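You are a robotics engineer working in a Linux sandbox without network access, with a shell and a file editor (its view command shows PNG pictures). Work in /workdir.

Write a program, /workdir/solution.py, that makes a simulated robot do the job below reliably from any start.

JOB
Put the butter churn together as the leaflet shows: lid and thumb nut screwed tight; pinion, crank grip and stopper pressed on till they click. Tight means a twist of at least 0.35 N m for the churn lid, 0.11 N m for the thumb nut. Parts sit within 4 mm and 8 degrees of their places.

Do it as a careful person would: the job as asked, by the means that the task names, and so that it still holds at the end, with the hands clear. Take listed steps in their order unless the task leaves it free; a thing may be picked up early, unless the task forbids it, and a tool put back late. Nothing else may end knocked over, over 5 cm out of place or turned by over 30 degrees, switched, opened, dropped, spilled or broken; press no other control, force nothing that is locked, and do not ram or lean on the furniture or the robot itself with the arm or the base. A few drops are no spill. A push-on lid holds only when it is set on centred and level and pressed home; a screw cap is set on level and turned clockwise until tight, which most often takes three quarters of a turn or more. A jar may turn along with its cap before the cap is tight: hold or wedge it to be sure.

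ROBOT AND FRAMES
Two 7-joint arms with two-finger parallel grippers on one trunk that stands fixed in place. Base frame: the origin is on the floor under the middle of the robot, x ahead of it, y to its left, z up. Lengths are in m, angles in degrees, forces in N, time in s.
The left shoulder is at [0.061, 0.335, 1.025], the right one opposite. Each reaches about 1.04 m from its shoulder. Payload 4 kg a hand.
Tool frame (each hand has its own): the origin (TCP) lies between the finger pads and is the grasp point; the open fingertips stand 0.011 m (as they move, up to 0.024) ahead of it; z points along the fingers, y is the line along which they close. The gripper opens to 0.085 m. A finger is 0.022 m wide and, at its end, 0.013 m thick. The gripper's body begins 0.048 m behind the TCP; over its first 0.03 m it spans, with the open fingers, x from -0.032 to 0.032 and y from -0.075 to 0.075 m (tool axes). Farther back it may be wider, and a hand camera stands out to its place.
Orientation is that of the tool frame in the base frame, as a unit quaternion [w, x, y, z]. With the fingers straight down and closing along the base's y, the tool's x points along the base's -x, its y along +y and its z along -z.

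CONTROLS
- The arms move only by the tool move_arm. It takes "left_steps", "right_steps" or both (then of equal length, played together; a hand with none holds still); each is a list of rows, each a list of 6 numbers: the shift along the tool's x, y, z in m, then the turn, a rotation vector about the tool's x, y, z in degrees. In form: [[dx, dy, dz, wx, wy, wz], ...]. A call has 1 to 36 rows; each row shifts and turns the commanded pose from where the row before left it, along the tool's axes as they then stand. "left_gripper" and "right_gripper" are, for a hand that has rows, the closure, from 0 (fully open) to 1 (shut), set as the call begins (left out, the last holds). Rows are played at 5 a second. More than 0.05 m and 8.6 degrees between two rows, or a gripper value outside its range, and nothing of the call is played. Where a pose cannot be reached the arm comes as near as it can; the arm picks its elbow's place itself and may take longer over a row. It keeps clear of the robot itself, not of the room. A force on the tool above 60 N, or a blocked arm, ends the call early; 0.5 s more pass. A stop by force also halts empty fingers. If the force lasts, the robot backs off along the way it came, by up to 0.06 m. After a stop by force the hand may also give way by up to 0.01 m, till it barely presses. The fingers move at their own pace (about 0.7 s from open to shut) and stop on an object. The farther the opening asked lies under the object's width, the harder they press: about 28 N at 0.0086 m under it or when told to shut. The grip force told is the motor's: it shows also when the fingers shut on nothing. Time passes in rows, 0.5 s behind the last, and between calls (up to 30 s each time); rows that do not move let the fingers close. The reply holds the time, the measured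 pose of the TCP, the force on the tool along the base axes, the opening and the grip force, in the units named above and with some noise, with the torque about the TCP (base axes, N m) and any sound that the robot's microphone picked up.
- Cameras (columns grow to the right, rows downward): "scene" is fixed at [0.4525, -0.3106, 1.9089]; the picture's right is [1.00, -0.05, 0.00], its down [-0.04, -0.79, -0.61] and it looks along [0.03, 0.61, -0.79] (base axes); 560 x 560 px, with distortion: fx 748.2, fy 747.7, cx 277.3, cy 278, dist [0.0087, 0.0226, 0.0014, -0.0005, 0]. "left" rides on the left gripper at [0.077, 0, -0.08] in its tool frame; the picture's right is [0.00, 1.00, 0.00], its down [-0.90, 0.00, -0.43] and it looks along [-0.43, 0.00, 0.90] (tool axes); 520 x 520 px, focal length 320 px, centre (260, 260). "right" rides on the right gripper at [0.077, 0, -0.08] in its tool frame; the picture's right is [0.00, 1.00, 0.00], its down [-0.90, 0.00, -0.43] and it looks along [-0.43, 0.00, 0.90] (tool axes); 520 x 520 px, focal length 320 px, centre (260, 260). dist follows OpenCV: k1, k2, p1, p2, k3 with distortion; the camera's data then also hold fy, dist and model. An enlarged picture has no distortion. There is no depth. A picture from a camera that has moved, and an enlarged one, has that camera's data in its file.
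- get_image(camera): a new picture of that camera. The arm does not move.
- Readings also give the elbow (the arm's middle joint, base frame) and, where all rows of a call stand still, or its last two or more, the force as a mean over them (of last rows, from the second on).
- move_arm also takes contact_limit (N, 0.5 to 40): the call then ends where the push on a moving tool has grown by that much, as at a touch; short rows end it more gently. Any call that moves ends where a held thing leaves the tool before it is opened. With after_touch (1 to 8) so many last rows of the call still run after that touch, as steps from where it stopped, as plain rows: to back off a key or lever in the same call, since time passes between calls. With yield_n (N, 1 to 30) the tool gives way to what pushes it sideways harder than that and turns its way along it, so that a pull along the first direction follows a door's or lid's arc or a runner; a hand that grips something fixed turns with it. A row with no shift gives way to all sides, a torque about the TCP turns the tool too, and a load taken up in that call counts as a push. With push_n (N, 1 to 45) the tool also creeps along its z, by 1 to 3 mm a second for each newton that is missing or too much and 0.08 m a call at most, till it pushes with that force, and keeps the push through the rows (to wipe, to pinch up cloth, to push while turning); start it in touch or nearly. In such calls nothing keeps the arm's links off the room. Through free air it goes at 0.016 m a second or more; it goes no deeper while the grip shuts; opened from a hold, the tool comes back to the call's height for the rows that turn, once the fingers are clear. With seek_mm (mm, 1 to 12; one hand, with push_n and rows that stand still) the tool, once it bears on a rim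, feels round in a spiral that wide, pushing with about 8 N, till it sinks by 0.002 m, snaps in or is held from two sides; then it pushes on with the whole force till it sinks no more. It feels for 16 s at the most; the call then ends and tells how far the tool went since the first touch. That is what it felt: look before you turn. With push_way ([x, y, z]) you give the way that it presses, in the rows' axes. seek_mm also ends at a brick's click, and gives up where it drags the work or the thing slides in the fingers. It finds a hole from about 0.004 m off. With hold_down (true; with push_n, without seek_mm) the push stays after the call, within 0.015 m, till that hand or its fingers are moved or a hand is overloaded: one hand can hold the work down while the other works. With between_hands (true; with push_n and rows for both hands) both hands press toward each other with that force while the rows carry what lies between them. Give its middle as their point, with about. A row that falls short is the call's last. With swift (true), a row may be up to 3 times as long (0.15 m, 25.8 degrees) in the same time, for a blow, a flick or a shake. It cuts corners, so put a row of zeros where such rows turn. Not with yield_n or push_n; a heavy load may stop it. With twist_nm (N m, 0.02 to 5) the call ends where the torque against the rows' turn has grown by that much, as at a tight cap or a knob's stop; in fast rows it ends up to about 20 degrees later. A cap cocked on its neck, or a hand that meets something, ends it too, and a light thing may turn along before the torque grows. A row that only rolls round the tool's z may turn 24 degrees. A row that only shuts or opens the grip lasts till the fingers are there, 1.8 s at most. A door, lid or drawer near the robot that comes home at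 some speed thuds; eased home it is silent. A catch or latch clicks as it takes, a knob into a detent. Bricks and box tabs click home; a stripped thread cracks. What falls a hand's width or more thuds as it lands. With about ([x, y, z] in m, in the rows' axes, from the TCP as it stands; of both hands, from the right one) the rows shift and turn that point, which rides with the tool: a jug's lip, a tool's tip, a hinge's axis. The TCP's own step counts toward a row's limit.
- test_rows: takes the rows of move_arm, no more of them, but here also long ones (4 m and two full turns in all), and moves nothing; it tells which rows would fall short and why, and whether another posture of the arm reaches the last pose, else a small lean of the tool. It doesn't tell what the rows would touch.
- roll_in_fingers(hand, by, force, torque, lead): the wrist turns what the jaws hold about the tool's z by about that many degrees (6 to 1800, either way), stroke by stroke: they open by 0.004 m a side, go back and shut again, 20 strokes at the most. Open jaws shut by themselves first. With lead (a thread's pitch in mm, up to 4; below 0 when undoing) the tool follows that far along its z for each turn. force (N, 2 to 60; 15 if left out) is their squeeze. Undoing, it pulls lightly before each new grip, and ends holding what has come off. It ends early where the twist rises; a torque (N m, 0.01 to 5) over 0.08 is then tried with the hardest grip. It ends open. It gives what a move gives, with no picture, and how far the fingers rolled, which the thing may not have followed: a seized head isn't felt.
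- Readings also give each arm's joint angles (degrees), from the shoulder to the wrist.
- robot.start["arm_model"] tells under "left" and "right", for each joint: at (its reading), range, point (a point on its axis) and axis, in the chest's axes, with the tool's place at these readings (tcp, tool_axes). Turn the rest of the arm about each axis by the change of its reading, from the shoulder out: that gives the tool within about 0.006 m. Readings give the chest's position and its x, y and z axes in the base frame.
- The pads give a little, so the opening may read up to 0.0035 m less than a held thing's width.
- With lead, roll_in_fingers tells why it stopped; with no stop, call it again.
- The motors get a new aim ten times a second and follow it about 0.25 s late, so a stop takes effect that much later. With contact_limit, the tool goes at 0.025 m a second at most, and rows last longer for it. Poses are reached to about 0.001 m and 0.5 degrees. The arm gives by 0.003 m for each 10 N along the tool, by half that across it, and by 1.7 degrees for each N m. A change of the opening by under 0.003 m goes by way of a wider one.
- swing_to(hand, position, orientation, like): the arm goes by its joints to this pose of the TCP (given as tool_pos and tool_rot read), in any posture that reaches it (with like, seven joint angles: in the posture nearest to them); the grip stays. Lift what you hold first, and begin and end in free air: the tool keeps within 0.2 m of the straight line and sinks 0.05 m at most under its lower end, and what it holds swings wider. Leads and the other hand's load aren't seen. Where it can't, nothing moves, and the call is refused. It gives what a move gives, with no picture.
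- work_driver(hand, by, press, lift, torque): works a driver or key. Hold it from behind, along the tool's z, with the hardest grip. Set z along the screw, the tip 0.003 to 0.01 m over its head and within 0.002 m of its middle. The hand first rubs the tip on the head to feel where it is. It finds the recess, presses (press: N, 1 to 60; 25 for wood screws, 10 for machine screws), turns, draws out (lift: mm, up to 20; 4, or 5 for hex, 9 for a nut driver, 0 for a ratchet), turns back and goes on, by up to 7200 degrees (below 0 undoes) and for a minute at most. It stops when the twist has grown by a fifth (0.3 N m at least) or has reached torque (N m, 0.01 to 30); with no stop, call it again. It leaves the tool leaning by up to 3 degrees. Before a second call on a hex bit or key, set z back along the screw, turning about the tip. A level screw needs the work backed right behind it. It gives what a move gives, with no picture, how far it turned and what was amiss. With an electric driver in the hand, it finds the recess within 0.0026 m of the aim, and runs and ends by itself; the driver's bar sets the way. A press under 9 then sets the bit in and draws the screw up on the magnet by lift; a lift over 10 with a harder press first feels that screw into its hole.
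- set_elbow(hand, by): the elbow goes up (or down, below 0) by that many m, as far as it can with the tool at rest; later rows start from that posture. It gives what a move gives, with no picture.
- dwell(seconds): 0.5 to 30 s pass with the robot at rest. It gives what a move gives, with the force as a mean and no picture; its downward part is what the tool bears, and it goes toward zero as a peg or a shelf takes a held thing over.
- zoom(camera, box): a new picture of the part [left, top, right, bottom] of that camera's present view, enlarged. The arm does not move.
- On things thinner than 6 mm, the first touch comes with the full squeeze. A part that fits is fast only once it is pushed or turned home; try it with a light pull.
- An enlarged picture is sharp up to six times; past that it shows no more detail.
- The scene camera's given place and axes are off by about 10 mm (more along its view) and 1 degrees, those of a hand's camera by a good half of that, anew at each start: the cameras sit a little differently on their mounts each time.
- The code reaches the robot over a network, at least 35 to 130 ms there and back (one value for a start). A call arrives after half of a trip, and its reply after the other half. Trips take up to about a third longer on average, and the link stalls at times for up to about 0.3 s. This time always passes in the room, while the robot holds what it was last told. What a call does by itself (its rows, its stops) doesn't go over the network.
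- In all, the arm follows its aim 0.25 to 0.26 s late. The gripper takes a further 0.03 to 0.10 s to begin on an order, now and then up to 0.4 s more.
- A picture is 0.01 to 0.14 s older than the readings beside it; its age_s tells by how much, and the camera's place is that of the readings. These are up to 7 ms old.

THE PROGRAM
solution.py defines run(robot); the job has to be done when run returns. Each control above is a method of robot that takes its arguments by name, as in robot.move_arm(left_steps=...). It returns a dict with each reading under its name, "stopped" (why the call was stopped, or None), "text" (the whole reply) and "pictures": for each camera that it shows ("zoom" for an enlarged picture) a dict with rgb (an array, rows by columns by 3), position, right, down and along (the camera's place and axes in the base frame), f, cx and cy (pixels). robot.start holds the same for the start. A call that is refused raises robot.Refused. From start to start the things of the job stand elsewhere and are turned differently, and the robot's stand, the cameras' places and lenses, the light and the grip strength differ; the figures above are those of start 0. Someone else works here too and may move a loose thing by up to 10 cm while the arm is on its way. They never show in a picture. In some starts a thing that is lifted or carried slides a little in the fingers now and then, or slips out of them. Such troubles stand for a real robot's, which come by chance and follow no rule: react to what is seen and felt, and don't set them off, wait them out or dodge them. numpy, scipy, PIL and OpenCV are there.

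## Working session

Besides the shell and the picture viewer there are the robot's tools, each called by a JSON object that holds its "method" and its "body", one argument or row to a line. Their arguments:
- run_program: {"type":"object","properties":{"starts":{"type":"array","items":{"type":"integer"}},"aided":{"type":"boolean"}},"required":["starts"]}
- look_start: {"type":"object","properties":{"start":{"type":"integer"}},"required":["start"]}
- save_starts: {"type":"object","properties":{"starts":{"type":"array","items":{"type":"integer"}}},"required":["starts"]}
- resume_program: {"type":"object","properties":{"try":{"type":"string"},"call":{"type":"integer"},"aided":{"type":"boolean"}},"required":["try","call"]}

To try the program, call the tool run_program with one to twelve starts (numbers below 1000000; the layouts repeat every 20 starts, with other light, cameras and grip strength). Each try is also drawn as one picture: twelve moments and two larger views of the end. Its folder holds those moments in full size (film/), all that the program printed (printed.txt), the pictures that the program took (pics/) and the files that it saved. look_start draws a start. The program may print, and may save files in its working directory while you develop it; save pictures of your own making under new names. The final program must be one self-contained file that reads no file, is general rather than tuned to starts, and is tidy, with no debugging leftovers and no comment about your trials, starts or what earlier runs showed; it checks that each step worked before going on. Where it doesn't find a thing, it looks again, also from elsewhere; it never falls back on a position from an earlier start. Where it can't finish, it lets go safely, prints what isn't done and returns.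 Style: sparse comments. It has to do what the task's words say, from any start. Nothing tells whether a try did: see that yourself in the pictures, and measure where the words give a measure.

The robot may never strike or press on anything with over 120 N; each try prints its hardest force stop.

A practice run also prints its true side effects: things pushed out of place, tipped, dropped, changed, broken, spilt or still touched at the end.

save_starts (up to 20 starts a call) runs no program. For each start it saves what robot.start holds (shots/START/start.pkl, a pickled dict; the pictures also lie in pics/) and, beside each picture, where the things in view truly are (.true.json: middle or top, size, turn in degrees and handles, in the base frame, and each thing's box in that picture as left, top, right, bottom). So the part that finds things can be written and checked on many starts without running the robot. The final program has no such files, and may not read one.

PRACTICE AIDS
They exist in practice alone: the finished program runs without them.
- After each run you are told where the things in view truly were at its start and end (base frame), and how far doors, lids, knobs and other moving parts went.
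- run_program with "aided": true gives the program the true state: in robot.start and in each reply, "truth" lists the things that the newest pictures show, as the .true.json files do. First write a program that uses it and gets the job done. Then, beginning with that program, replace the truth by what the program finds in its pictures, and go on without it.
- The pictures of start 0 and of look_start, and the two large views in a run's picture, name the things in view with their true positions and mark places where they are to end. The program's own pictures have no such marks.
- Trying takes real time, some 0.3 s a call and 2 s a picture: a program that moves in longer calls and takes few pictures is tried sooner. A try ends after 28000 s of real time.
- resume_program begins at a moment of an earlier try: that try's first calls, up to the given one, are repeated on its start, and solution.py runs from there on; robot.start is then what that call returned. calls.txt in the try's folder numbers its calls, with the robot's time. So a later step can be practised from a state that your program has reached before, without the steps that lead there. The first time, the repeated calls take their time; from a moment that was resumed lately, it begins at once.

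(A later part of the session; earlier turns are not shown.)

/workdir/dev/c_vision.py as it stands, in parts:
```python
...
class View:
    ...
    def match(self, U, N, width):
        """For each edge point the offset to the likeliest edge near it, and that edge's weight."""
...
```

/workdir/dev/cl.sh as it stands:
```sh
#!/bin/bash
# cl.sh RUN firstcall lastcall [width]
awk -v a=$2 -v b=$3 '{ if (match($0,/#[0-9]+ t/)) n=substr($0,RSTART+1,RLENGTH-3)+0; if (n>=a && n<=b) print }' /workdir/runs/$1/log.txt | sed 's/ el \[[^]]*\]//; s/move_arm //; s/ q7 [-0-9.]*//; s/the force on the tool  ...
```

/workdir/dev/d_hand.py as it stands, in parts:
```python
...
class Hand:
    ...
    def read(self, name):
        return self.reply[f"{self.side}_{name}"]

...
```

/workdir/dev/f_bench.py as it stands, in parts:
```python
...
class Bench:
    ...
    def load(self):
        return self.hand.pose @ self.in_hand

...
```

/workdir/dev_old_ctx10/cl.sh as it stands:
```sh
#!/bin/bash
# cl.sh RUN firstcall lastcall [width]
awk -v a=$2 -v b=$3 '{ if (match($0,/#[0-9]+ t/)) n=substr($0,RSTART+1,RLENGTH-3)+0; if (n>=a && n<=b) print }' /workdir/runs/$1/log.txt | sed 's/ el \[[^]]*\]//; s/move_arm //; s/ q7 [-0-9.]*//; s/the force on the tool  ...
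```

```bash
cd /workdir; bash dev/cl.sh 046_start111 296 415 170 | grep -v "AT "
```

```text
 #296 t643.1 {3, cl: 6} (422.2,487.9,829.3 yaw -20.1 tilt 8.1) F [-0.1, 0.4, -0.2] Tz 0.0 w 0.0484
 #297 t645.9 {11, cl: 6} (426.5,485.6,789.6 yaw -20.2 tilt 8.1) F [0.0, 0.1, 0.0] Tz 0.0 w 0.0484
 #298 t647.0 {1, gripper: 1.0} (426.5,485.7,789.7 yaw -20.2 tilt 8.1) F [-0.5, -0.2, -0.2] Tz 0.02 w 0.0257
 #299 t648.5 {5} (426.9,485.8,819.6 yaw -20.2 tilt 8.1) F [0.8, 0.0, -0.4] Tz 0.01 w 0.0257
 grip grip s=0.63 skew 8.7 (-4.7,0.2,-48.4 yaw 20.5 tilt 8.7) True
> set_on grip
 #301 t652.9 {18} (644.1,483.9,1027.5 yaw -26.9 tilt 7.3) F [-1.0, 0.1, -0.4] Tz 0.02 w 0.0257
 locate lid Fit(613.7,501.5,853.8 yaw -24.0 tilt 0.0) s=0.58
 #303 t655.3 {7} (740.5,439.6,1027.1 yaw -26.9 tilt 7.3) F [-0.2, 0.1, -0.5] Tz -0.02 w 0.0257
 locate crank Fit(651.4,490.9,919.8 yaw -16.2 tilt 1.5) s=0.20
 grip grip s=0.65 skew 8.6 (-4.9,0.2,-48.0 yaw 20.5 tilt 8.6) True
 #306 t657.4 {6} (707.8,474.7,1032.5 yaw -16.6 tilt 7.3) F [-0.6, -0.4, -0.7] Tz -0.05 w 0.0257
 grip grip s=0.64 skew 8.4 (-4.9,0.2,-47.9 yaw 20.5 tilt 8.4) True
 #308 t659.6 {8, cl: 6} (708.6,474.3,1004.2 yaw -16.2 tilt 6.8) F [0.1, -0.7, 0.3] Tz -0.01 w 0.0257
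 > slide_on (709.3,474.1,930.2 yaw 3.8 tilt 1.5) (709.8,473.9,950.2 yaw 3.8 tilt 1.5)
  #309 t661.9 {9, cl: 6} (709.0,474.6,978.0 yaw -16.2 tilt 6.8) F [0.2, -0.4, 2.1] Tz 0.0 w 0.0257
  #310 t663.5 {5, push_n: 7.0} (708.8,474.3,976.8 yaw -16.3 tilt 7.2) F [0.6, 0.5, 6.9] Tz -0.03 w 0.0257
 < slide_on True 
> fasten grip
 #311 t665.0 {5, push_n: 7.0} (709.1,474.2,976.7 yaw -16.2 tilt 7.1) F [0.5, 0.1, 6.9] Tz 0.01 w 0.0257
 #312 t666.5 {5, push_n: 12.0} (709.9,473.7,975.7 yaw -16.5 tilt 7.4) F [1.3, 0.3, 10.5] Tz 0.02 w 0.0257
 #313 t668.1 {5, push_n: 18.0} (711.3,473.2,973.7 yaw -16.6 tilt 7.9) F [2.3, -1.7, 16.6] Tz 0.02 w 0.0257
 #314 t669.6 {5, push_n: 1.0} (709.8,473.0,976.2 yaw -16.5 tilt 7.3) F [1.5, -1.6, 3.2] Tz -0.02 w 0.0257
 #315 t671.0 {1, gripper: 0.556} (709.7,473.1,975.6 yaw -16.5 tilt 7.3) F [0.0, -0.1, -0.3] Tz -0.02 w 0.0383
 #316 t672.7 {6} (700.7,475.4,1033.5 yaw -16.5 tilt 6.8) F [0.6, -0.2, 0.6] Tz 0.01 w 0.0383 heard: thud
 #317 t673.7 {2} (700.7,475.5,1033.5 yaw -16.5 tilt 6.8) F [-0.8, 0.0, 0.7] Tz -0.02 w 0.0383
 locate grip Fit(703.1,475.7,933.2 yaw 3.4 tilt 1.6) s=0.19
 TRUTH churn jar [0.589, 0.513, 0.802] -27.0 tilt 0 [0.74, 0.865]
 TRUTH churn crank [0.676, 0.487, 0.934] 3.0 tilt 2 [0.916, 0.951]
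 TRUTH crank grip [0.662, 0.44, 0.752] -109.0 tilt 86 [0.733, 0.772]
! fasten Trouble('it does not click')
> take_off grip
 #319 t675.9 {7, gripper: 0.435} (692.6,474.8,1039.3 yaw 0.1 tilt 6.3) F [0.0, -0.2, 0.6] Tz 0.02 w 0.0486
 #320 t676.8 {2} (692.6,474.8,1039.1 yaw 0.1 tilt 6.3) F [-0.6, -0.6, -0.4] Tz -0.03 w 0.0486
 locate grip Fit(708.2,482.2,933.7 yaw 3.0 tilt 2.2) s=0.23
 TRUTH crank grip [0.662, 0.44, 0.752] -109.0 tilt 86 [0.733, 0.772]
! take_off Trouble('it is not where it was')
> find grip
 #322 t678.5 {5, gripper: 0.0} (693.6,465.3,1041.7 yaw -7.9 tilt 0.3) F [-0.1, 1.0, 0.4] Tz 0.0 w 0.0853
 locate lid Fit(613.7,501.5,853.8 yaw -24.4 tilt 0.0) s=0.67
 locate grip Fit(702.7,468.0,933.2 yaw -16.1 tilt 1.5) s=0.17
 > search grip
  #325 t680.3 {4, gripper: 0.0} (688.1,466.5,1051.4 yaw -7.9 tilt 0.3) F [0.0, 0.3, 0.1] Tz -0.04 w 0.0853
  locate grip Fit(667.9,441.8,740.7 yaw -0.0 tilt 0.0) s=0.24
  locate grip Fit(641.3,444.8,750.8 yaw -12.1 tilt 84.4) s=0.47
  locate grip Fit(684.6,407.8,750.3 yaw 112.2 tilt 84.0) s=0.23
  locate grip Fit(704.1,431.2,749.8 yaw 167.5 tilt 83.7) s=0.27
  locate grip Fit(658.7,449.0,750.6 yaw -61.2 tilt 83.7) s=0.23
  locate grip Fit(670.1,438.8,784.5 yaw 180.0 tilt 179.7) s=0.20
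  locate grip Fit(670.2,439.1,784.8 yaw -89.9 tilt 179.9) s=0.19
  locate grip Fit(670.2,439.1,784.7 yaw 0.0 tilt 179.8) s=0.20
  locate grip Fit(670.1,438.8,784.5 yaw 90.0 tilt 179.7) s=0.20
  locate grip Fit(774.0,451.9,740.7 yaw 0.0 tilt 0.0) s=0.19
  locate grip Fit(753.7,460.5,750.8 yaw 7.7 tilt 84.0) s=0.24
  locate grip Fit(783.1,438.6,750.7 yaw 120.2 tilt 84.0) s=0.26
  locate grip Fit(756.4,444.1,750.6 yaw 130.6 tilt 83.9) s=0.16
  locate grip Fit(761.8,481.6,750.7 yaw -61.4 tilt 84.0) s=0.19
  locate grip Fit(775.1,453.9,784.9 yaw 180.0 tilt 179.9) s=0.12
  locate grip Fit(774.6,453.4,784.8 yaw -90.0 tilt 180.0) s=0.13
  locate grip Fit(774.7,453.7,784.9 yaw -0.0 tilt 179.9) s=0.11
  locate grip Fit(774.5,453.4,784.8 yaw 90.0 tilt 180.0) s=0.14
  locate grip Fit(769.8,447.2,740.7 yaw 0.0 tilt 0.0) s=0.19
  locate grip Fit(773.1,435.6,750.5 yaw 33.0 tilt 83.4) s=0.27
  locate grip Fit(792.7,403.2,750.6 yaw 95.9 tilt 83.9) s=0.19
  locate grip Fit(812.3,440.7,750.7 yaw 165.6 tilt 84.1) s=0.22
  locate grip Fit(781.6,466.7,750.6 yaw -77.6 tilt 83.6) s=0.28
  locate grip Fit(784.7,438.2,784.9 yaw -180.0 tilt 179.8) s=0.15
  locate grip Fit(784.7,438.1,784.9 yaw -90.0 tilt 179.8) s=0.15
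  locate grip Fit(784.6,438.0,784.9 yaw 0.1 tilt 179.8) s=0.15
  locate grip Fit(784.6,437.9,785.0 yaw 89.9 tilt 179.8) s=0.15
  locate grip Fit(672.0,438.2,740.7 yaw 0.0 tilt 0.0) s=0.25
  locate grip Fit(641.4,444.8,751.0 yaw -12.0 tilt 84.5) s=0.48
  locate grip Fit(670.7,427.0,750.5 yaw 77.2 tilt 83.9) s=0.41
  locate grip Fit(661.7,439.9,750.7 yaw 165.0 tilt 84.1) s=0.37
  locate grip Fit(656.8,470.8,750.8 yaw -102.4 tilt 83.3) s=0.39
  locate grip Fit(670.3,438.9,784.4 yaw 180.0 tilt 179.7) s=0.20
  locate grip Fit(670.3,438.9,784.4 yaw -90.0 tilt 179.7) s=0.21
  locate grip Fit(670.3,438.9,784.5 yaw -0.0 tilt 179.7) s=0.20
  locate grip Fit(670.3,438.9,784.5 yaw 90.0 tilt 179.8) s=0.19
  locate grip Fit(798.2,417.7,740.7 yaw -0.0 tilt 0.0) s=0.07
  locate grip Fit(775.3,440.4,750.6 yaw 24.4 tilt 83.7) s=0.19
  locate grip Fit(806.1,409.8,750.7 yaw 123.6 tilt 84.1) s=0.16
  locate grip Fit(818.8,452.2,750.5 yaw -175.5 tilt 83.9) s=0.27
  locate grip Fit(793.1,468.7,750.8 yaw -75.0 tilt 83.7) s=0.28
  locate grip Fit(831.1,433.6,784.7 yaw 180.0 tilt 179.6) s=0.09
  locate grip Fit(831.1,433.6,784.7 yaw -90.0 tilt 179.6) s=0.09
  locate grip Fit(831.1,433.6,784.7 yaw -0.0 tilt 179.6) s=0.09
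  locate grip Fit(829.5,433.3,784.6 yaw 90.0 tilt 179.7) s=0.08
  scan
  #333 t689.4 {27, gripper: 0.0} (620.2,401.0,1060.2 yaw -135.0 tilt 0.1) F [-0.7, 0.4, -0.1] Tz 0.03 w 0.0853
  locate grip Fit(673.4,438.7,740.7 yaw 0.0 tilt 0.0) s=0.33
  locate grip Fit(641.7,445.2,750.5 yaw -12.8 tilt 84.5) s=0.53
  locate grip Fit(681.2,435.2,750.8 yaw 132.7 tilt 84.1) s=0.32
  locate grip Fit(683.1,435.3,750.6 yaw 163.7 tilt 84.0) s=0.36
  locate grip Fit(654.1,478.0,750.7 yaw -97.2 tilt 83.9) s=0.28
  locate grip Fit(673.5,438.1,785.0 yaw 180.0 tilt 179.7) s=0.35
  locate grip Fit(673.5,438.1,785.1 yaw -90.0 tilt 179.7) s=0.35
  locate grip Fit(673.7,437.9,785.0 yaw -0.0 tilt 179.8) s=0.33
  locate grip Fit(673.7,437.9,785.0 yaw 89.9 tilt 179.7) s=0.33
  locate grip Fit(662.4,614.3,740.7 yaw -0.0 tilt 0.0) s=0.32
  locate grip Fit(658.2,606.4,750.2 yaw 33.6 tilt 82.8) s=0.48
  locate grip Fit(687.7,589.6,750.7 yaw 128.4 tilt 84.0) s=0.38
  locate grip Fit(687.7,589.7,750.6 yaw 128.5 tilt 84.0) s=0.37
  locate grip Fit(652.6,631.0,750.5 yaw -52.9 tilt 84.0) s=0.32
  locate grip Fit(678.9,596.9,784.7 yaw -180.0 tilt 179.9) s=0.25
  locate grip Fit(679.4,595.7,784.7 yaw -90.0 tilt 179.8) s=0.23
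  locate grip Fit(678.3,597.3,784.7 yaw 0.0 tilt 179.8) s=0.27
  locate grip Fit(679.6,595.6,784.7 yaw 90.0 tilt 179.8) s=0.23
  scan grip:0.49@663,440,t85#335
  #343 t696.0 {23, gripper: 0.0} (599.7,360.2,1070.4 yaw -20.0 tilt 0.2) F [-0.5, 0.0, 1.6] Tz -0.01 w 0.0853
  locate grip Fit(647.7,441.5,740.7 yaw -0.0 tilt 0.0) s=0.29
  locate grip Fit(641.8,445.5,749.8 yaw -13.0 tilt 84.7) s=0.51
  locate grip Fit(650.5,431.8,749.4 yaw 80.2 tilt 83.1) s=0.32
  locate grip Fit(681.8,432.5,751.7 yaw 158.1 tilt 84.2) s=0.29
  locate grip Fit(658.9,477.2,750.3 yaw -101.9 tilt 84.2) s=0.34
  locate grip Fit(648.9,446.3,784.8 yaw -180.0 tilt 179.3) s=0.28
  locate grip Fit(648.9,446.3,784.8 yaw -90.0 tilt 179.3) s=0.28
  locate grip Fit(648.8,446.3,784.9 yaw -0.1 tilt 179.3) s=0.29
  locate grip Fit(648.9,446.3,784.9 yaw 90.1 tilt 179.3) s=0.29
  locate grip Fit(645.4,624.4,740.7 yaw -0.0 tilt 0.0) s=0.17
  locate grip Fit(609.7,621.6,750.6 yaw 23.3 tilt 84.0) s=0.16
  locate grip Fit(643.8,641.9,750.8 yaw 124.4 tilt 84.0) s=0.17
  locate grip Fit(667.7,633.1,750.6 yaw -178.9 tilt 83.9) s=0.17
  locate grip Fit(614.6,643.4,750.8 yaw -60.8 tilt 84.1) s=0.22
  locate grip Fit(645.5,637.4,784.7 yaw -180.0 tilt 179.9) s=0.07
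  locate grip Fit(645.2,637.3,784.7 yaw -90.0 tilt 179.8) s=0.07
  locate grip Fit(645.8,637.7,784.7 yaw -0.0 tilt 179.9) s=0.08
  locate grip Fit(645.5,637.5,784.8 yaw 90.0 tilt 179.9) s=0.07
  scan grip:0.49@663,441,t85#345
  #347 t702.0 {21, gripper: 0.0} (440.9,600.7,1081.0 yaw -135.0 tilt 0.1) F [0.3, -0.1, 0.4] Tz -0.01 w 0.0853
  scan
  #357 t708.2 {25, gripper: 0.0} (399.3,580.0,1080.7 yaw 0.1 tilt 0.2) F [-0.6, 0.3, -0.5] Tz 0.01 w 0.0853
  scan
  TRUTH crank grip [0.662, 0.44, 0.752] -109.0 tilt 86 [0.733, 0.772]
 < search [] 
> pick grip
 #361 t716.5 {36, gripper: 0.224} (546.0,472.1,922.7 yaw -164.6 tilt 0.2) F [-0.1, 0.6, 0.7] Tz 0.0 w 0.0663
 #362 t723.9 {34, gripper: 0.224} (652.9,395.0,810.2 yaw 77.3 tilt 40.0) F [-0.1, 0.7, -0.8] Tz 0.01 w 0.0663
 locate grip Fit(641.3,444.8,751.8 yaw -11.3 tilt 85.7) s=0.58
 locate grip Fit(672.0,439.4,740.7 yaw 0.0 tilt 0.0) s=0.25
 locate grip Fit(641.7,445.6,751.2 yaw -13.1 tilt 84.6) s=0.54
 locate grip Fit(671.5,435.6,750.2 yaw 78.9 tilt 83.8) s=0.33
 locate grip Fit(682.9,435.7,750.2 yaw 173.9 tilt 84.6) s=0.34
 locate grip Fit(685.4,471.7,750.4 yaw -111.1 tilt 84.0) s=0.32
 locate grip Fit(652.2,455.0,783.6 yaw -180.0 tilt 179.4) s=0.26
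 locate grip Fit(652.2,455.0,783.5 yaw -90.0 tilt 179.4) s=0.26
 locate grip Fit(652.2,455.0,783.6 yaw 0.0 tilt 179.4) s=0.26
 locate grip Fit(652.2,455.0,783.5 yaw 90.0 tilt 179.4) s=0.26
 TRUTH crank grip [0.662, 0.44, 0.752] -109.0 tilt 86 [0.733, 0.772]
 #364 t726.0 {3, cl: 6} (655.2,408.4,795.3 yaw 78.8 tilt 39.9) F [0.2, 0.2, 0.0] Tz -0.02 w 0.0663
 #365 t728.1 {10, cl: 6} (658.8,421.0,776.7 yaw 78.9 tilt 40.1) F [0.1, 0.0, 0.3] Tz 0.02 w 0.0663 stopped in row 8 : TOUCH
! pick Trouble('the fingers met something')
> pick grip
 #366 t729.8 {4} (650.6,387.3,817.8 yaw 78.4 tilt 40.1) F [0.2, 0.2, 0.1] Tz 0.01 w 0.0663
 #367 t730.7 {2} (650.5,387.5,817.5 yaw 78.4 tilt 40.0) F [0.5, 0.2, 0.5] Tz -0.02 w 0.0663
 #368 t738.6 {36, gripper: 0.224} (648.3,370.0,890.4 yaw -101.8 tilt 12.0) F [0.4, 0.1, -0.3] Tz 0.05 w 0.0663
 #369 t741.0 {9, gripper: 0.224} (652.0,386.4,805.8 yaw -101.8 tilt 47.7) F [-0.1, 0.1, 0.4] Tz 0.0 w 0.0663
 locate grip Fit(641.2,444.3,751.3 yaw -13.0 tilt 86.0) s=0.60
 locate grip Fit(672.8,429.6,740.7 yaw -0.2 tilt 0.0) s=0.26
 locate grip Fit(641.4,444.5,750.9 yaw -13.8 tilt 84.2) s=0.58
 locate grip Fit(663.8,426.1,750.2 yaw 62.8 tilt 83.8) s=0.21
 locate grip Fit(682.0,431.9,750.5 yaw 163.6 tilt 84.2) s=0.31
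 locate grip Fit(666.7,467.6,749.4 yaw -76.3 tilt 84.0) s=0.28
 locate grip Fit(671.7,435.3,784.6 yaw 179.8 tilt 179.3) s=0.27
 locate grip Fit(671.6,435.2,784.6 yaw -90.2 tilt 179.2) s=0.27
 locate grip Fit(671.6,435.2,784.8 yaw -0.2 tilt 179.2) s=0.28
 locate grip Fit(671.7,435.3,784.9 yaw 89.7 tilt 179.3) s=0.28
 TRUTH crank grip [0.662, 0.44, 0.752] -111.0 tilt 84 [0.732, 0.772]
 #371 t743.1 {3, cl: 6} (654.1,400.9,792.5 yaw -103.1 tilt 48.0) F [-0.2, 0.4, -0.1] Tz 0.02 w 0.0663
 #372 t745.8 {11, cl: 6} (661.8,423.1,769.0 yaw -103.1 tilt 48.0) F [0.0, -0.2, 0.3] Tz 0.01 w 0.0663 stopped in row 11 : TOUCH
! pick Trouble('the fingers met something')
> pick grip
 #373 t747.5 {5} (650.1,370.8,816.1 yaw -103.1 tilt 48.1) F [0.5, 0.1, 1.0] Tz -0.01 w 0.0663
 #374 t749.1 {5, gripper: 0.224} (650.7,386.7,805.5 yaw -103.1 tilt 48.0) F [0.7, 0.0, 0.9] Tz 0.01 w 0.0663
 locate grip Fit(641.4,444.3,751.2 yaw -13.3 tilt 86.3) s=0.60
 locate grip Fit(668.3,430.2,740.7 yaw 0.1 tilt 0.0) s=0.29
 locate grip Fit(641.7,444.3,750.9 yaw -13.7 tilt 84.1) s=0.57
 locate grip Fit(650.3,430.3,750.8 yaw 78.1 tilt 83.9) s=0.22
 locate grip Fit(683.3,435.9,750.8 yaw 170.1 tilt 84.2) s=0.36
 locate grip Fit(672.2,469.1,749.6 yaw -87.4 tilt 84.1) s=0.24
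 locate grip Fit(671.4,434.1,785.2 yaw -179.9 tilt 179.6) s=0.26
 locate grip Fit(671.4,434.0,785.3 yaw -91.2 tilt 179.9) s=0.27
 locate grip Fit(671.4,434.1,785.0 yaw 0.2 tilt 179.6) s=0.26
 locate grip Fit(671.3,434.1,785.0 yaw 90.1 tilt 179.7) s=0.27
 TRUTH crank grip [0.662, 0.44, 0.752] -111.0 tilt 84 [0.732, 0.772]
 #376 t751.2 {3, cl: 6} (653.6,400.6,792.8 yaw -103.1 tilt 48.0) F [-0.8, -0.2, -0.6] Tz -0.02 w 0.0663
 #377 t754.0 {11, cl: 6} (661.3,426.3,766.9 yaw -103.1 tilt 47.9) F [-0.1, -3.8, 2.7] Tz 0.15 w 0.0663
 #378 t755.6 {1, gripper: 1.0} (660.6,429.4,765.3 yaw -102.9 tilt 48.0) F [0.4, -2.3, -0.3] Tz 0.06 w 0.0445
 #379 t757.1 {5} (660.4,429.5,794.5 yaw -103.0 tilt 48.1) F [-0.6, -0.2, 0.2] Tz -0.01 w 0.0445
 #380 t758.1 {2} (660.4,429.4,794.2 yaw -103.0 tilt 48.1) F [-0.4, -0.1, 0.0] Tz -0.06 w 0.0445
 grip grip s=0.45 skew 87.1 (-1.1,-21.6,-16.7 yaw 155.6 tilt 87.1) False
> put_down
 #382 t768.5 {28} (424.8,486.8,808.5 yaw -134.8 tilt 3.2) F [0.1, -1.0, -1.2] Tz 0.0 w 0.044
 #383 t770.8 {11, cl: 3} (424.7,485.9,777.8 yaw -134.8 tilt 3.2) F [-1.2, -0.2, 1.1] Tz 0.03 w 0.044 stopped in row 9 : TOUCH
 #384 t771.9 {1, gripper: 0.247} (424.8,484.9,777.8 yaw -134.8 tilt 3.2) F [-0.8, 0.1, 1.0] Tz 0.02 w 0.0639
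> pick grip
 #385 t773.4 {4} (423.6,485.7,815.7 yaw -134.8 tilt 3.2) F [-0.1, -0.1, 0.5] Tz 0.04 w 0.0639
 #386 t774.3 {2} (423.7,485.9,815.6 yaw -134.8 tilt 3.2) F [-0.6, 0.6, -0.1] Tz 0.0 w 0.0639
 #387 t781.2 {32, gripper: 0.435} (477.9,436.1,801.8 yaw -45.0 tilt 51.9) F [0.4, 0.3, 0.0] Tz -0.06 w 0.0481
 locate grip Fit(404.0,493.4,750.9 yaw 6.1 tilt 85.0) s=0.60
 locate grip Fit(430.0,470.5,740.7 yaw 0.1 tilt 0.0) s=0.24
 locate grip Fit(403.8,492.9,750.9 yaw -45.4 tilt 84.0) s=0.58
 locate grip Fit(438.0,461.9,750.8 yaw 132.7 tilt 83.8) s=0.26
 locate grip Fit(433.2,463.7,750.9 yaw 139.4 tilt 84.2) s=0.28
 locate grip Fit(403.8,493.0,751.0 yaw -45.7 tilt 84.3) s=0.58
 locate grip Fit(428.2,468.6,784.3 yaw 179.9 tilt 179.4) s=0.31
 locate grip Fit(428.2,468.6,784.3 yaw -90.1 tilt 179.5) s=0.31
 locate grip Fit(428.2,468.5,784.4 yaw -0.2 tilt 179.6) s=0.30
 locate grip Fit(428.3,468.6,784.7 yaw 90.0 tilt 179.5) s=0.31
 TRUTH crank grip [0.417, 0.478, 0.752] 71.0 tilt 84 [0.735, 0.77]
 #389 t783.9 {5} (519.4,393.0,848.6 yaw -45.0 tilt 51.9) F [-0.2, -0.6, 0.1] Tz 0.02 w 0.0481
 #390 t785.4 {5, gripper: 0.435} (466.6,427.1,802.1 yaw -46.8 tilt 52.0) F [0.3, -0.2, -0.6] Tz 0.03 w 0.0481
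 locate grip Fit(403.7,493.5,751.1 yaw 6.6 tilt 85.1) s=0.60
 locate grip Fit(434.7,463.5,740.7 yaw -0.1 tilt 0.0) s=0.28
 locate grip Fit(403.6,493.0,751.3 yaw -45.4 tilt 84.2) s=0.58
 locate grip Fit(447.8,447.0,749.9 yaw 133.6 tilt 84.3) s=0.42
 locate grip Fit(448.9,448.4,749.9 yaw 136.7 tilt 84.0) s=0.37
 locate grip Fit(404.1,493.1,751.7 yaw -46.4 tilt 84.4) s=0.59
 locate grip Fit(427.7,468.0,785.0 yaw -179.7 tilt 179.7) s=0.34
 locate grip Fit(427.7,468.1,784.8 yaw -89.5 tilt 179.9) s=0.34
 locate grip Fit(427.8,468.1,784.7 yaw 0.4 tilt 179.9) s=0.34
 locate grip Fit(427.7,468.0,784.8 yaw 90.4 tilt 179.8) s=0.33
 TRUTH crank grip [0.417, 0.478, 0.752] 71.0 tilt 84 [0.735, 0.77]
 #392 t787.9 {3, cl: 6} (456.5,438.2,790.8 yaw -46.8 tilt 52.0) F [0.3, -0.5, -0.1] Tz -0.03 w 0.0481
 #393 t790.7 {11, cl: 6} (434.7,461.5,764.6 yaw -46.8 tilt 52.0) F [0.7, -0.2, 0.1] Tz -0.02 w 0.0481
 #394 t791.8 {1, gripper: 1.0} (434.8,460.9,764.8 yaw -45.8 tilt 52.2) F [-0.5, 0.4, 0.6] Tz 0.03 w 0.0255
 #395 t793.4 {5} (435.2,461.5,795.0 yaw -46.5 tilt 52.3) F [0.7, -0.9, -0.4] Tz 0.01 w 0.0255
 grip grip s=0.61 skew 33.2 (-17.0,0.2,-44.4 yaw 7.1 tilt 33.2) True
> set_on grip
 #397 t797.9 {19} (600.9,515.2,1027.2 yaw -42.1 tilt 31.9) F [0.7, 0.2, -0.3] Tz 0.01 w 0.0255
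 locate lid Fit(613.5,513.4,853.8 yaw -20.8 tilt 0.0) s=0.46
 #399 t800.7 {8} (716.8,485.7,1026.7 yaw -42.1 tilt 31.9) F [0.6, 0.0, -1.1] Tz 0.01 w 0.0255
 locate crank Fit(648.6,505.4,919.6 yaw -0.8 tilt 1.6) s=0.45
 grip grip s=0.66 skew 32.3 (-16.9,0.2,-44.2 yaw 6.9 tilt 32.3) True
 #402 t802.5 {5} (702.0,507.8,1032.1 yaw -26.6 tilt 30.8) F [-0.2, -0.3, -0.1] Tz -0.01 w 0.0255
 grip grip s=0.62 skew 32.6 (-16.9,0.1,-44.5 yaw 6.9 tilt 32.6) True
 #404 t804.8 {8, cl: 6} (701.2,508.5,1003.6 yaw -26.4 tilt 31.0) F [0.6, -0.6, 0.5] Tz 0.03 w 0.0255
 > slide_on (708.9,504.6,929.9 yaw -20.8 tilt 1.6) (709.4,504.6,949.9 yaw -20.8 tilt 1.6)
  #405 t806.4 {9, cl: 6} (701.6,509.1,993.0 yaw -26.3 tilt 31.1) F [-2.9, -0.4, -0.6] Tz -0.05 w 0.0255 stopped in row 5 : TOUCH
  #406 t808.0 {5, push_n: 7.0} (701.8,508.5,981.5 yaw -26.4 tilt 31.2) F [-2.4, -0.1, 0.7] Tz -0.01 w 0.0255
  #407 t809.3 {4, cl: 6} (701.1,507.8,976.0 yaw -26.6 tilt 31.2) F [-3.2, 0.4, 3.9] Tz -0.03 w 0.0255 heard: snap
 < slide_on True 
> fasten grip
 #408 t810.9 {5, push_n: 1.0} (701.4,507.8,976.4 yaw -26.6 tilt 31.0) F [-1.9, -1.4, 0.1] Tz 0.0 w 0.0255
 #409 t811.8 {1, gripper: 0.559} (701.4,507.8,976.4 yaw -26.6 tilt 31.0) F [-0.5, 0.3, 0.2] Tz -0.03 w 0.0372
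 #410 t813.5 {6} (668.9,524.6,1037.5 yaw -26.6 tilt 31.0) F [-0.1, 0.4, -0.4] Tz 0.01 w 0.0372
 locate grip Fit(709.8,504.4,930.0 yaw -21.2 tilt 1.7) s=0.63
 TRUTH churn jar [0.589, 0.52, 0.802] -21.0 tilt 0 [0.74, 0.865]
 TRUTH churn crank [0.679, 0.501, 0.934] 5.0 tilt 2 [0.916, 0.951]
 TRUTH crank grip [0.709, 0.504, 0.951] 143.0 tilt 2 [0.928, 0.973]
> pick stopper
 #412 t818.0 {17, gripper: 0.494} (373.7,570.2,837.5 yaw 0.0 tilt 0.3) F [-0.3, -0.5, -0.7] Tz 0.01 w 0.0432
 locate stopper Fit(373.2,570.4,742.0 yaw -0.2 tilt 1.1) s=0.81
 locate stopper Fit(374.3,570.4,740.7 yaw -0.5 tilt 0.0) s=0.76
 TRUTH stopper [0.372, 0.57, 0.754] 41.0 tilt 0 [0.74, 0.768]
 #414 t819.8 {3, cl: 6} (373.9,568.7,816.5 yaw 0.0 tilt 0.4) F [0.1, -0.2, 0.0] Tz 0.0 w 0.0432
 #415 t822.3 {10, cl: 6} (374.7,570.9,776.2 yaw 0.0 tilt 0.1) F [0.7, -0.3, 0.2] Tz -0.02 w 0.0432
```

```bash
cd /workdir; bash dev/cl.sh 046_start111 266 296 170 | grep -v "AT "; python3 - <<'EOF'
import glob,re
for f in sorted(glob.glob('/workdir/runs/0[34]*/log.txt')):
    L=open(f).read().split('\n')
    seen={}
    for l in L:
        m=re.match(r' *TRUTH (.*?) \[([\d.]+), ([\d.]+), ([\d.]+)\] ([-\d.]+) tilt (\w+)',l)
        if m and m.group(1)=='churn jar':
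            p=[float(m.group(i)) for i in (2,3,5)]
            if 'j' in seen and max(abs(p[0]-seen['j'][0]),abs(p[1]-seen['j'][1]))>0.012: print(f,seen['j'],p)
            seen['j']=p
EOF
```

```text
 #266 t591.8 {4, push_n: 12.0} (632.7,475.9,966.8 yaw -33.1 tilt 0.5) F [0.6, 1.1, 12.8] Tz 0.21 w 0.0267
 #267 t593.2 {4, push_n: 12.0} (632.8,476.0,966.8 yaw -34.1 tilt 0.5) F [-1.5, -1.3, 11.3] Tz 0.3 w 0.0267
 #268 t594.7 {5, push_n: 1.0} (632.7,476.0,966.8 yaw -34.3 tilt 0.5) F [-0.5, -0.6, 1.2] Tz 0.17 w 0.0267
 #269 t595.7 {1, gripper: 0.545} (632.7,476.1,966.8 yaw -34.8 tilt 0.5) F [0.5, 0.1, 0.1] Tz -0.01 w 0.0385
 > find_lid
  #270 t598.0 {9, gripper: 0.0} (624.3,497.2,1061.1 yaw -3.6 tilt 0.2) F [-0.1, -0.4, -0.1] Tz 0.02 w 0.0853
  locate tip Fit(603.1,498.7,853.8 yaw -36.8 tilt 0.0) s=0.57
 #272 t601.8 {5, gripper: 0.0} (651.7,474.4,1039.4 yaw -6.1 tilt 0.3) F [0.1, -1.2, -0.3] Tz 0.0 w 0.0853
 locate lid Fit(603.5,499.1,853.8 yaw -36.5 tilt 0.0) s=0.70
 locate nut Fit(633.0,476.6,932.6 yaw -107.4 tilt 0.1) s=0.76
 TRUTH churn jar [0.582, 0.515, 0.802] -39.0 tilt 0 [0.74, 0.865]
 TRUTH churn crank [0.655, 0.457, 0.934] -39.0 tilt 2 [0.916, 0.951]
 TRUTH thumb nut [0.632, 0.476, 0.942] -47.0 tilt 0 [0.931, 0.953]
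> square_crank
 #275 t603.7 {4, gripper: 0.0} (652.2,474.2,1040.4 yaw -6.1 tilt 0.3) F [0.4, -0.3, -0.4] Tz 0.02 w 0.0853
 locate lid Fit(603.5,499.0,853.8 yaw -36.6 tilt 0.0) s=0.70
 locate crank Fit(633.2,477.2,919.8 yaw -39.4 tilt 1.5) s=0.61
> pick grip
 #278 t609.6 {16, gripper: 0.435} (590.1,208.3,848.4 yaw -50.2 tilt 0.3) F [1.2, -0.7, 0.0] Tz -0.01 w 0.0485
 #279 t610.5 {2} (590.2,208.3,848.5 yaw -50.2 tilt 0.1) F [-0.2, -0.1, -0.4] Tz 0.0 w 0.0485
 locate grip Fit(590.9,205.1,740.1 yaw 0.1 tilt 0.9) s=0.69
 locate grip Fit(590.9,205.0,740.7 yaw 0.1 tilt 0.0) s=0.63
 TRUTH crank grip [0.589, 0.205, 0.762] 70.0 tilt 0 [0.74, 0.784]
 #281 t612.3 {3, cl: 6} (589.8,203.5,828.3 yaw -50.3 tilt 0.1) F [0.5, 0.2, -0.4] Tz -0.01 w 0.0485
 #282 t615.1 {11, cl: 6} (589.9,203.6,788.3 yaw -50.2 tilt 0.3) F [0.2, 0.3, 0.6] Tz -0.01 w 0.0485
 #283 t616.2 {1, gripper: 1.0} (590.0,203.8,788.6 yaw -49.8 tilt 0.1) F [-0.7, 0.6, -0.1] Tz -0.02 w 0.0253
 #284 t617.8 {5} (589.3,204.3,818.6 yaw -49.8 tilt 0.1) F [-0.5, 0.5, -0.4] Tz -0.02 w 0.0253
 grip grip s=0.61 skew 0.4 (-1.5,0.3,-47.1 yaw 49.9 tilt 0.4) True
> set_on grip
 #286 t622.3 {19} (647.7,471.9,1027.2 yaw -29.3 tilt 1.1) F [0.7, 0.4, 0.6] Tz 0.01 w 0.0253
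 STRESS move belief grip lid [0.0193 0.0867 0.    ] 95 true (603.5,499.0,853.8 yaw -36.6 tilt 0.0)
 locate lid Fit(633.6,594.8,853.8 yaw 67.9 tilt 0.0) s=0.10
 > find_lid
  #288 t626.3 {14} (641.8,586.2,1060.1 yaw 3.8 tilt 0.3) F [-0.1, -0.8, -0.3] Tz 0.0 w 0.0261
  locate tip Fit(613.9,501.1,853.8 yaw -24.1 tilt 0.0) s=0.56
! set_on Trouble('the churn is not where it was')
> put_down
 #290 t633.7 {18} (426.7,484.2,828.3 yaw -16.0 tilt 0.4) F [0.7, -0.5, -0.2] Tz -0.03 w 0.0261
 #291 t636.5 {11, cl: 3} (428.8,484.2,785.7 yaw -16.0 tilt 0.5) F [0.5, -0.5, 0.7] Tz 0.02 w 0.0261
 #292 t637.6 {1, gripper: 0.458} (428.8,484.3,785.7 yaw -16.0 tilt 0.5) F [0.6, 0.6, 0.8] Tz -0.05 w 0.0467
> pick grip
 #293 t639.4 {4} (429.2,483.8,832.5 yaw -16.0 tilt 0.5) F [0.7, -0.3, 0.2] Tz -0.02 w 0.0467
 #294 t641.1 {6, gripper: 0.435} (416.9,489.1,849.0 yaw -20.2 tilt 7.8) F [0.5, 0.5, 0.5] Tz 0.04 w 0.0484
 locate grip Fit(430.4,484.9,740.5 yaw 33.5 tilt 0.7) s=0.62
 locate grip Fit(430.4,484.8,740.7 yaw 0.1 tilt 0.0) s=0.63
 TRUTH crank grip [0.429, 0.485, 0.762] 108.0 tilt 0 [0.74, 0.784]
 #296 t643.1 {3, cl: 6} (422.2,487.9,829.3 yaw -20.1 tilt 8.1) F [-0.1, 0.4, -0.2] Tz 0.0 w 0.0484
/workdir/runs/033_start56/log.txt [0.515, 0.525, -62.0] [0.527, 0.528, -71.0]
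/workdir/runs/034_start57/log.txt [0.584, 0.514, -50.0] [0.597, 0.519, -64.0]
/workdir/runs/035_start69/log.txt [0.566, 0.522, -57.0] [0.583, 0.525, -71.0]
/workdir/runs/036_start76/log.txt [0.52, 0.528, -66.0] [0.534, 0.532, -75.0]
/workdir/runs/036_start77/log.txt [0.581, 0.515, -54.0] [0.594, 0.517, -69.0]
/workdir/runs/037_start83/log.txt [0.506, 0.502, -47.0] [0.522, 0.512, -61.0]
/workdir/runs/041_start106/log.txt [0.5, 0.508, -46.0] [0.523, 0.517, -66.0]
/workdir/runs/042_start123/log.txt [0.505, 0.502, -54.0] [0.534, 0.514, -81.0]
/workdir/runs/042_start126/log.txt [0.5, 0.509, -45.0] [0.514, 0.508, -70.0]
```

```bash
cd /workdir; cat dev/ov.py; python3 dev/ov.py 046_start107 84,99,102
```

```text
#!/usr/bin/env python3
# ov.py run [first last | n,n,n] -> v/a.png overlays of last fits per picture
import sys,pickle,cv2,glob,numpy as np
run=glob.glob('/workdir/runs/'+sys.argv[1]+'*')[0]; S=pickle.load(open(run+'/snap.pkl','rb'))
files=sorted(glob.glob(run+'/pics/*_zoom.png'),key=lambda f:int(f.split('/')[-1].split('_')[0]))
ns=[int(l.split()[0]) for l in open(run+'/calls.txt') if l.split()[-1]=='zoom']
F=dict(zip(ns[::-1],files[::-1])); ns=sorted(F)
if len(sys.argv)>3: ns=[n for n in ns if int(sys.argv[2])<=n<=int(sys.argv[3])]
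elif len(sys.argv)>2: ns=[int(x) for x in sys.argv[2].split(',')]
ims=[]
for n in ns:
    im=cv2.imread(F[n]); last={}
    for s in S:
        if s['n']==n and (s['name'] not in last or s['score']>last[s['name']]['score']-0.05): last[s['name']]=s
    for s in last.values():
        for U in s['U']:
            for u in U: cv2.circle(im,(int(round(float(u[0]))),int(round(float(u[1])))),1,(0,255,0),-1)
    cv2.putText(im,f'{n} '+' '.join(f"{k} {s['score']:.2f}" for k,s in last.items()),(5,22),0,0.7,(0,255,255),2)
    ims.append(im)
c=min(len(ims),3 if len(ims)<=6 else 4); sz=520 if len(ims)<=3 else 440 if len(ims)<=6 else 360
ims=[cv2.resize(i,(sz,sz),interpolation=cv2.INTER_AREA) for i in ims]
while len(ims)%c: ims.append(ims[0]*0)
cv2.imwrite('/workdir/v/a.png',np.vstack([np.hstack(ims[i:i+c]) for i in range(0,len(ims),c)]))
```

View /workdir/v/a.png

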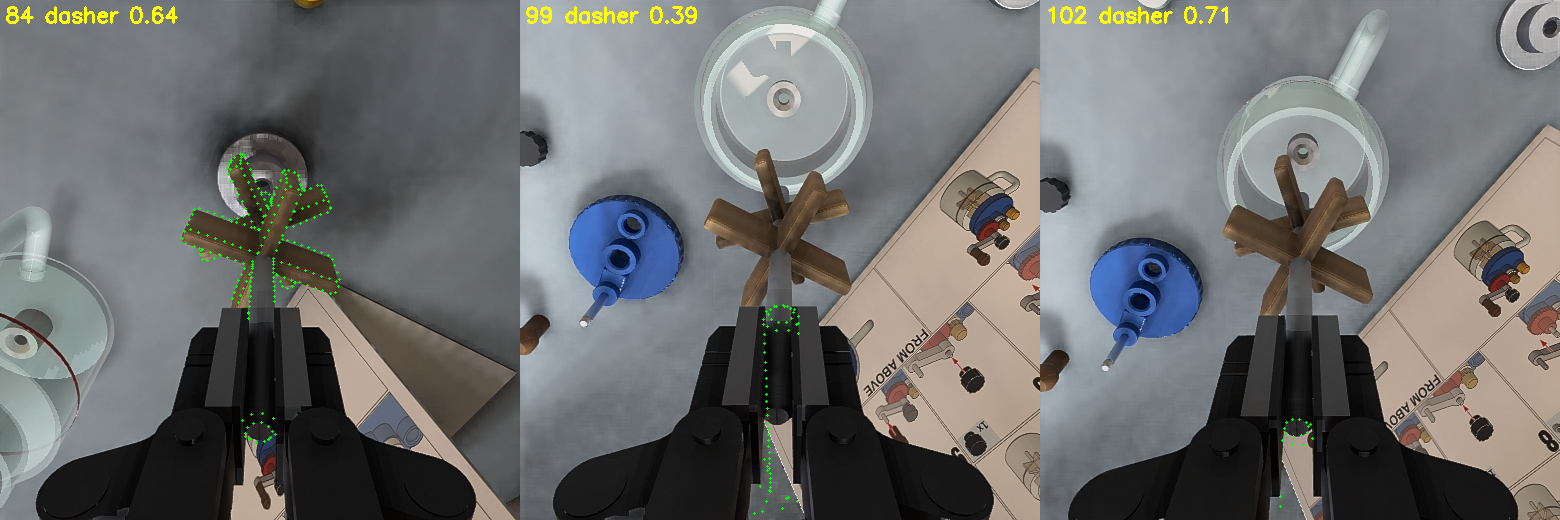

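```bash
cd /workdir; python3 - <<'EOF'
import glob,pickle,re,numpy as np
C={}
for f in sorted(glob.glob('/workdir/runs/0[34]*/snap.pkl')):
    S=pickle.load(open(f,'rb')); last={}
    for s in S:
        k=(s['n'],s['name'])
        if s['U'] and (k not in last or s['score']>last[k]['score']): last[k]=s
    for s in last.values():
        if s['score']>0.5:
            held=np.linalg.norm(s['pose'][0]-s['cam'][0])<(0.27 if s['name']=='dasher' else .17) and s['opening']<0.033
            C.setdefault((s['name'],bool(held)),[]).append((len(s['U'][0]),f.split('/')[3],s['n']))
for k,v in sorted(C.items()):
    v.sort(); print(k,len(v),np.percentile([x[0] for x in v],[0,1,5,50]),v[:3])
sc=[]
for f in sorted(glob.glob('/workdir/runs/0[34]*/log.txt')):
    cur=None
    for l in open(f):
        if l.startswith('>'): cur=l.strip()
        m=re.match(r' locate crank .* s=([\d.]+)',l)
        if m and cur=='> set_on grip': sc.append(float(m.group(1)))
print(np.sort(sc)[:15],np.median(sc),len(sc))
EOF
```

```text
('?', False) 100 [52.  52.  55.8 60. ] [(52, '033_start54', 184), (52, '033_start56', 140), (52, '039_start96', 186)]
('bush', False) 713 [ 13.    93.08 127.6  146.  ] [(13, '036_start76', 19), (30, '030_start23', 641), (44, '033_start56', 16)]
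('bush', True) 269 [ 92. 111. 113. 125.] [(92, '032_start25', 331), (110, '032_start26', 343), (111, '035_start70', 166)]
('crank', False) 869 [ 12.    28.68 128.4  264.  ] [(12, '033_start50', 20), (12, '035_start68', 18), (13, '035_start69', 21)]
('crank', True) 281 [140.  147.6 155.  186. ] [(140, '046_start109', 296), (144, '038_start86', 271), (146, '038_start86', 274)]
('dasher', False) 379 [ 24.    80.56 156.   274.  ] [(24, '038_start89', 18), (24, '041_start106', 21), (24, '043_start106', 19)]
('dasher', True) 271 [ 19.  188.4 223.  244. ] [(19, '046_start107', 102), (181, '031_start20', 332), (187, '031_start21', 324)]
('gear', False) 556 [111.  248.1 298.  351. ] [(111, '034_start58', 7), (175, '030_start21', 284), (230, '030_start21', 271)]
('gear', True) 273 [182.   190.64 201.   218.  ] [(182, '042_start124', 189), (182, '042_start124', 192), (182, '042_start124', 194)]
('grip', False) 400 [ 24.    35.   146.95 230.5 ] [(24, '038_start84', 13), (29, '042_start124', 13), (33, '041_start104', 14)]
('grip', True) 272 [141. 147. 197. 208.] [(141, '035_start65', 324), (146, '032_start23', 235), (147, '035_start65', 329)]
('jar', False) 347 [ 28.   150.98 181.3  298.  ] [(28, '035_start70', 50), (48, '035_start70', 69), (142, '034_start58', 92)]
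('lid', False) 1090 [ 14.   167.45 200.   241.5 ] [(14, '031_start23', 300), (15, '030_start21', 351), (43, '037_start79', 41)]
('lid', True) 252 [267.   307.51 325.   365.5 ] [(267, '039_start96', 134), (302, '039_start97', 105), (307, '039_start97', 111)]
('nut', False) 510 [ 12.   13.   72.9 125. ] [(12, '030_start23', 391), (12, '030_start23', 432), (12, '030_start25', 539)]
('nut', True) 316 [ 72.  91.  98. 111.] [(72, '031_start21', 128), (86, '030_start21', 201), (90, '030_start20', 188)]
('pinion', False) 722 [ 13.    16.   134.05 187.  ] [(13, '031_start21', 178), (13, '032_start20', 140), (14, '036_start76', 19)]
('pinion', True) 278 [ 83.    88.54 116.   127.  ] [(83, '032_start25', 170), (85, '032_start25', 159), (87, '032_start26', 142)]
('stopper', False) 380 [ 65.  122.  126.  155.5] [(65, '036_start72', 34), (112, '033_start52', 35), (120, '038_start84', 7)]
('stopper', True) 264 [108.   115.89 120.   127.  ] [(108, '032_start25', 206), (109, '032_start25', 217), (114, '032_start20', 212)]
[0.2  0.24 0.45 0.49 0.52 0.52 0.52 0.53 0.53 0.53 0.54 0.54 0.55 0.55
 0.55] 0.64 82
```

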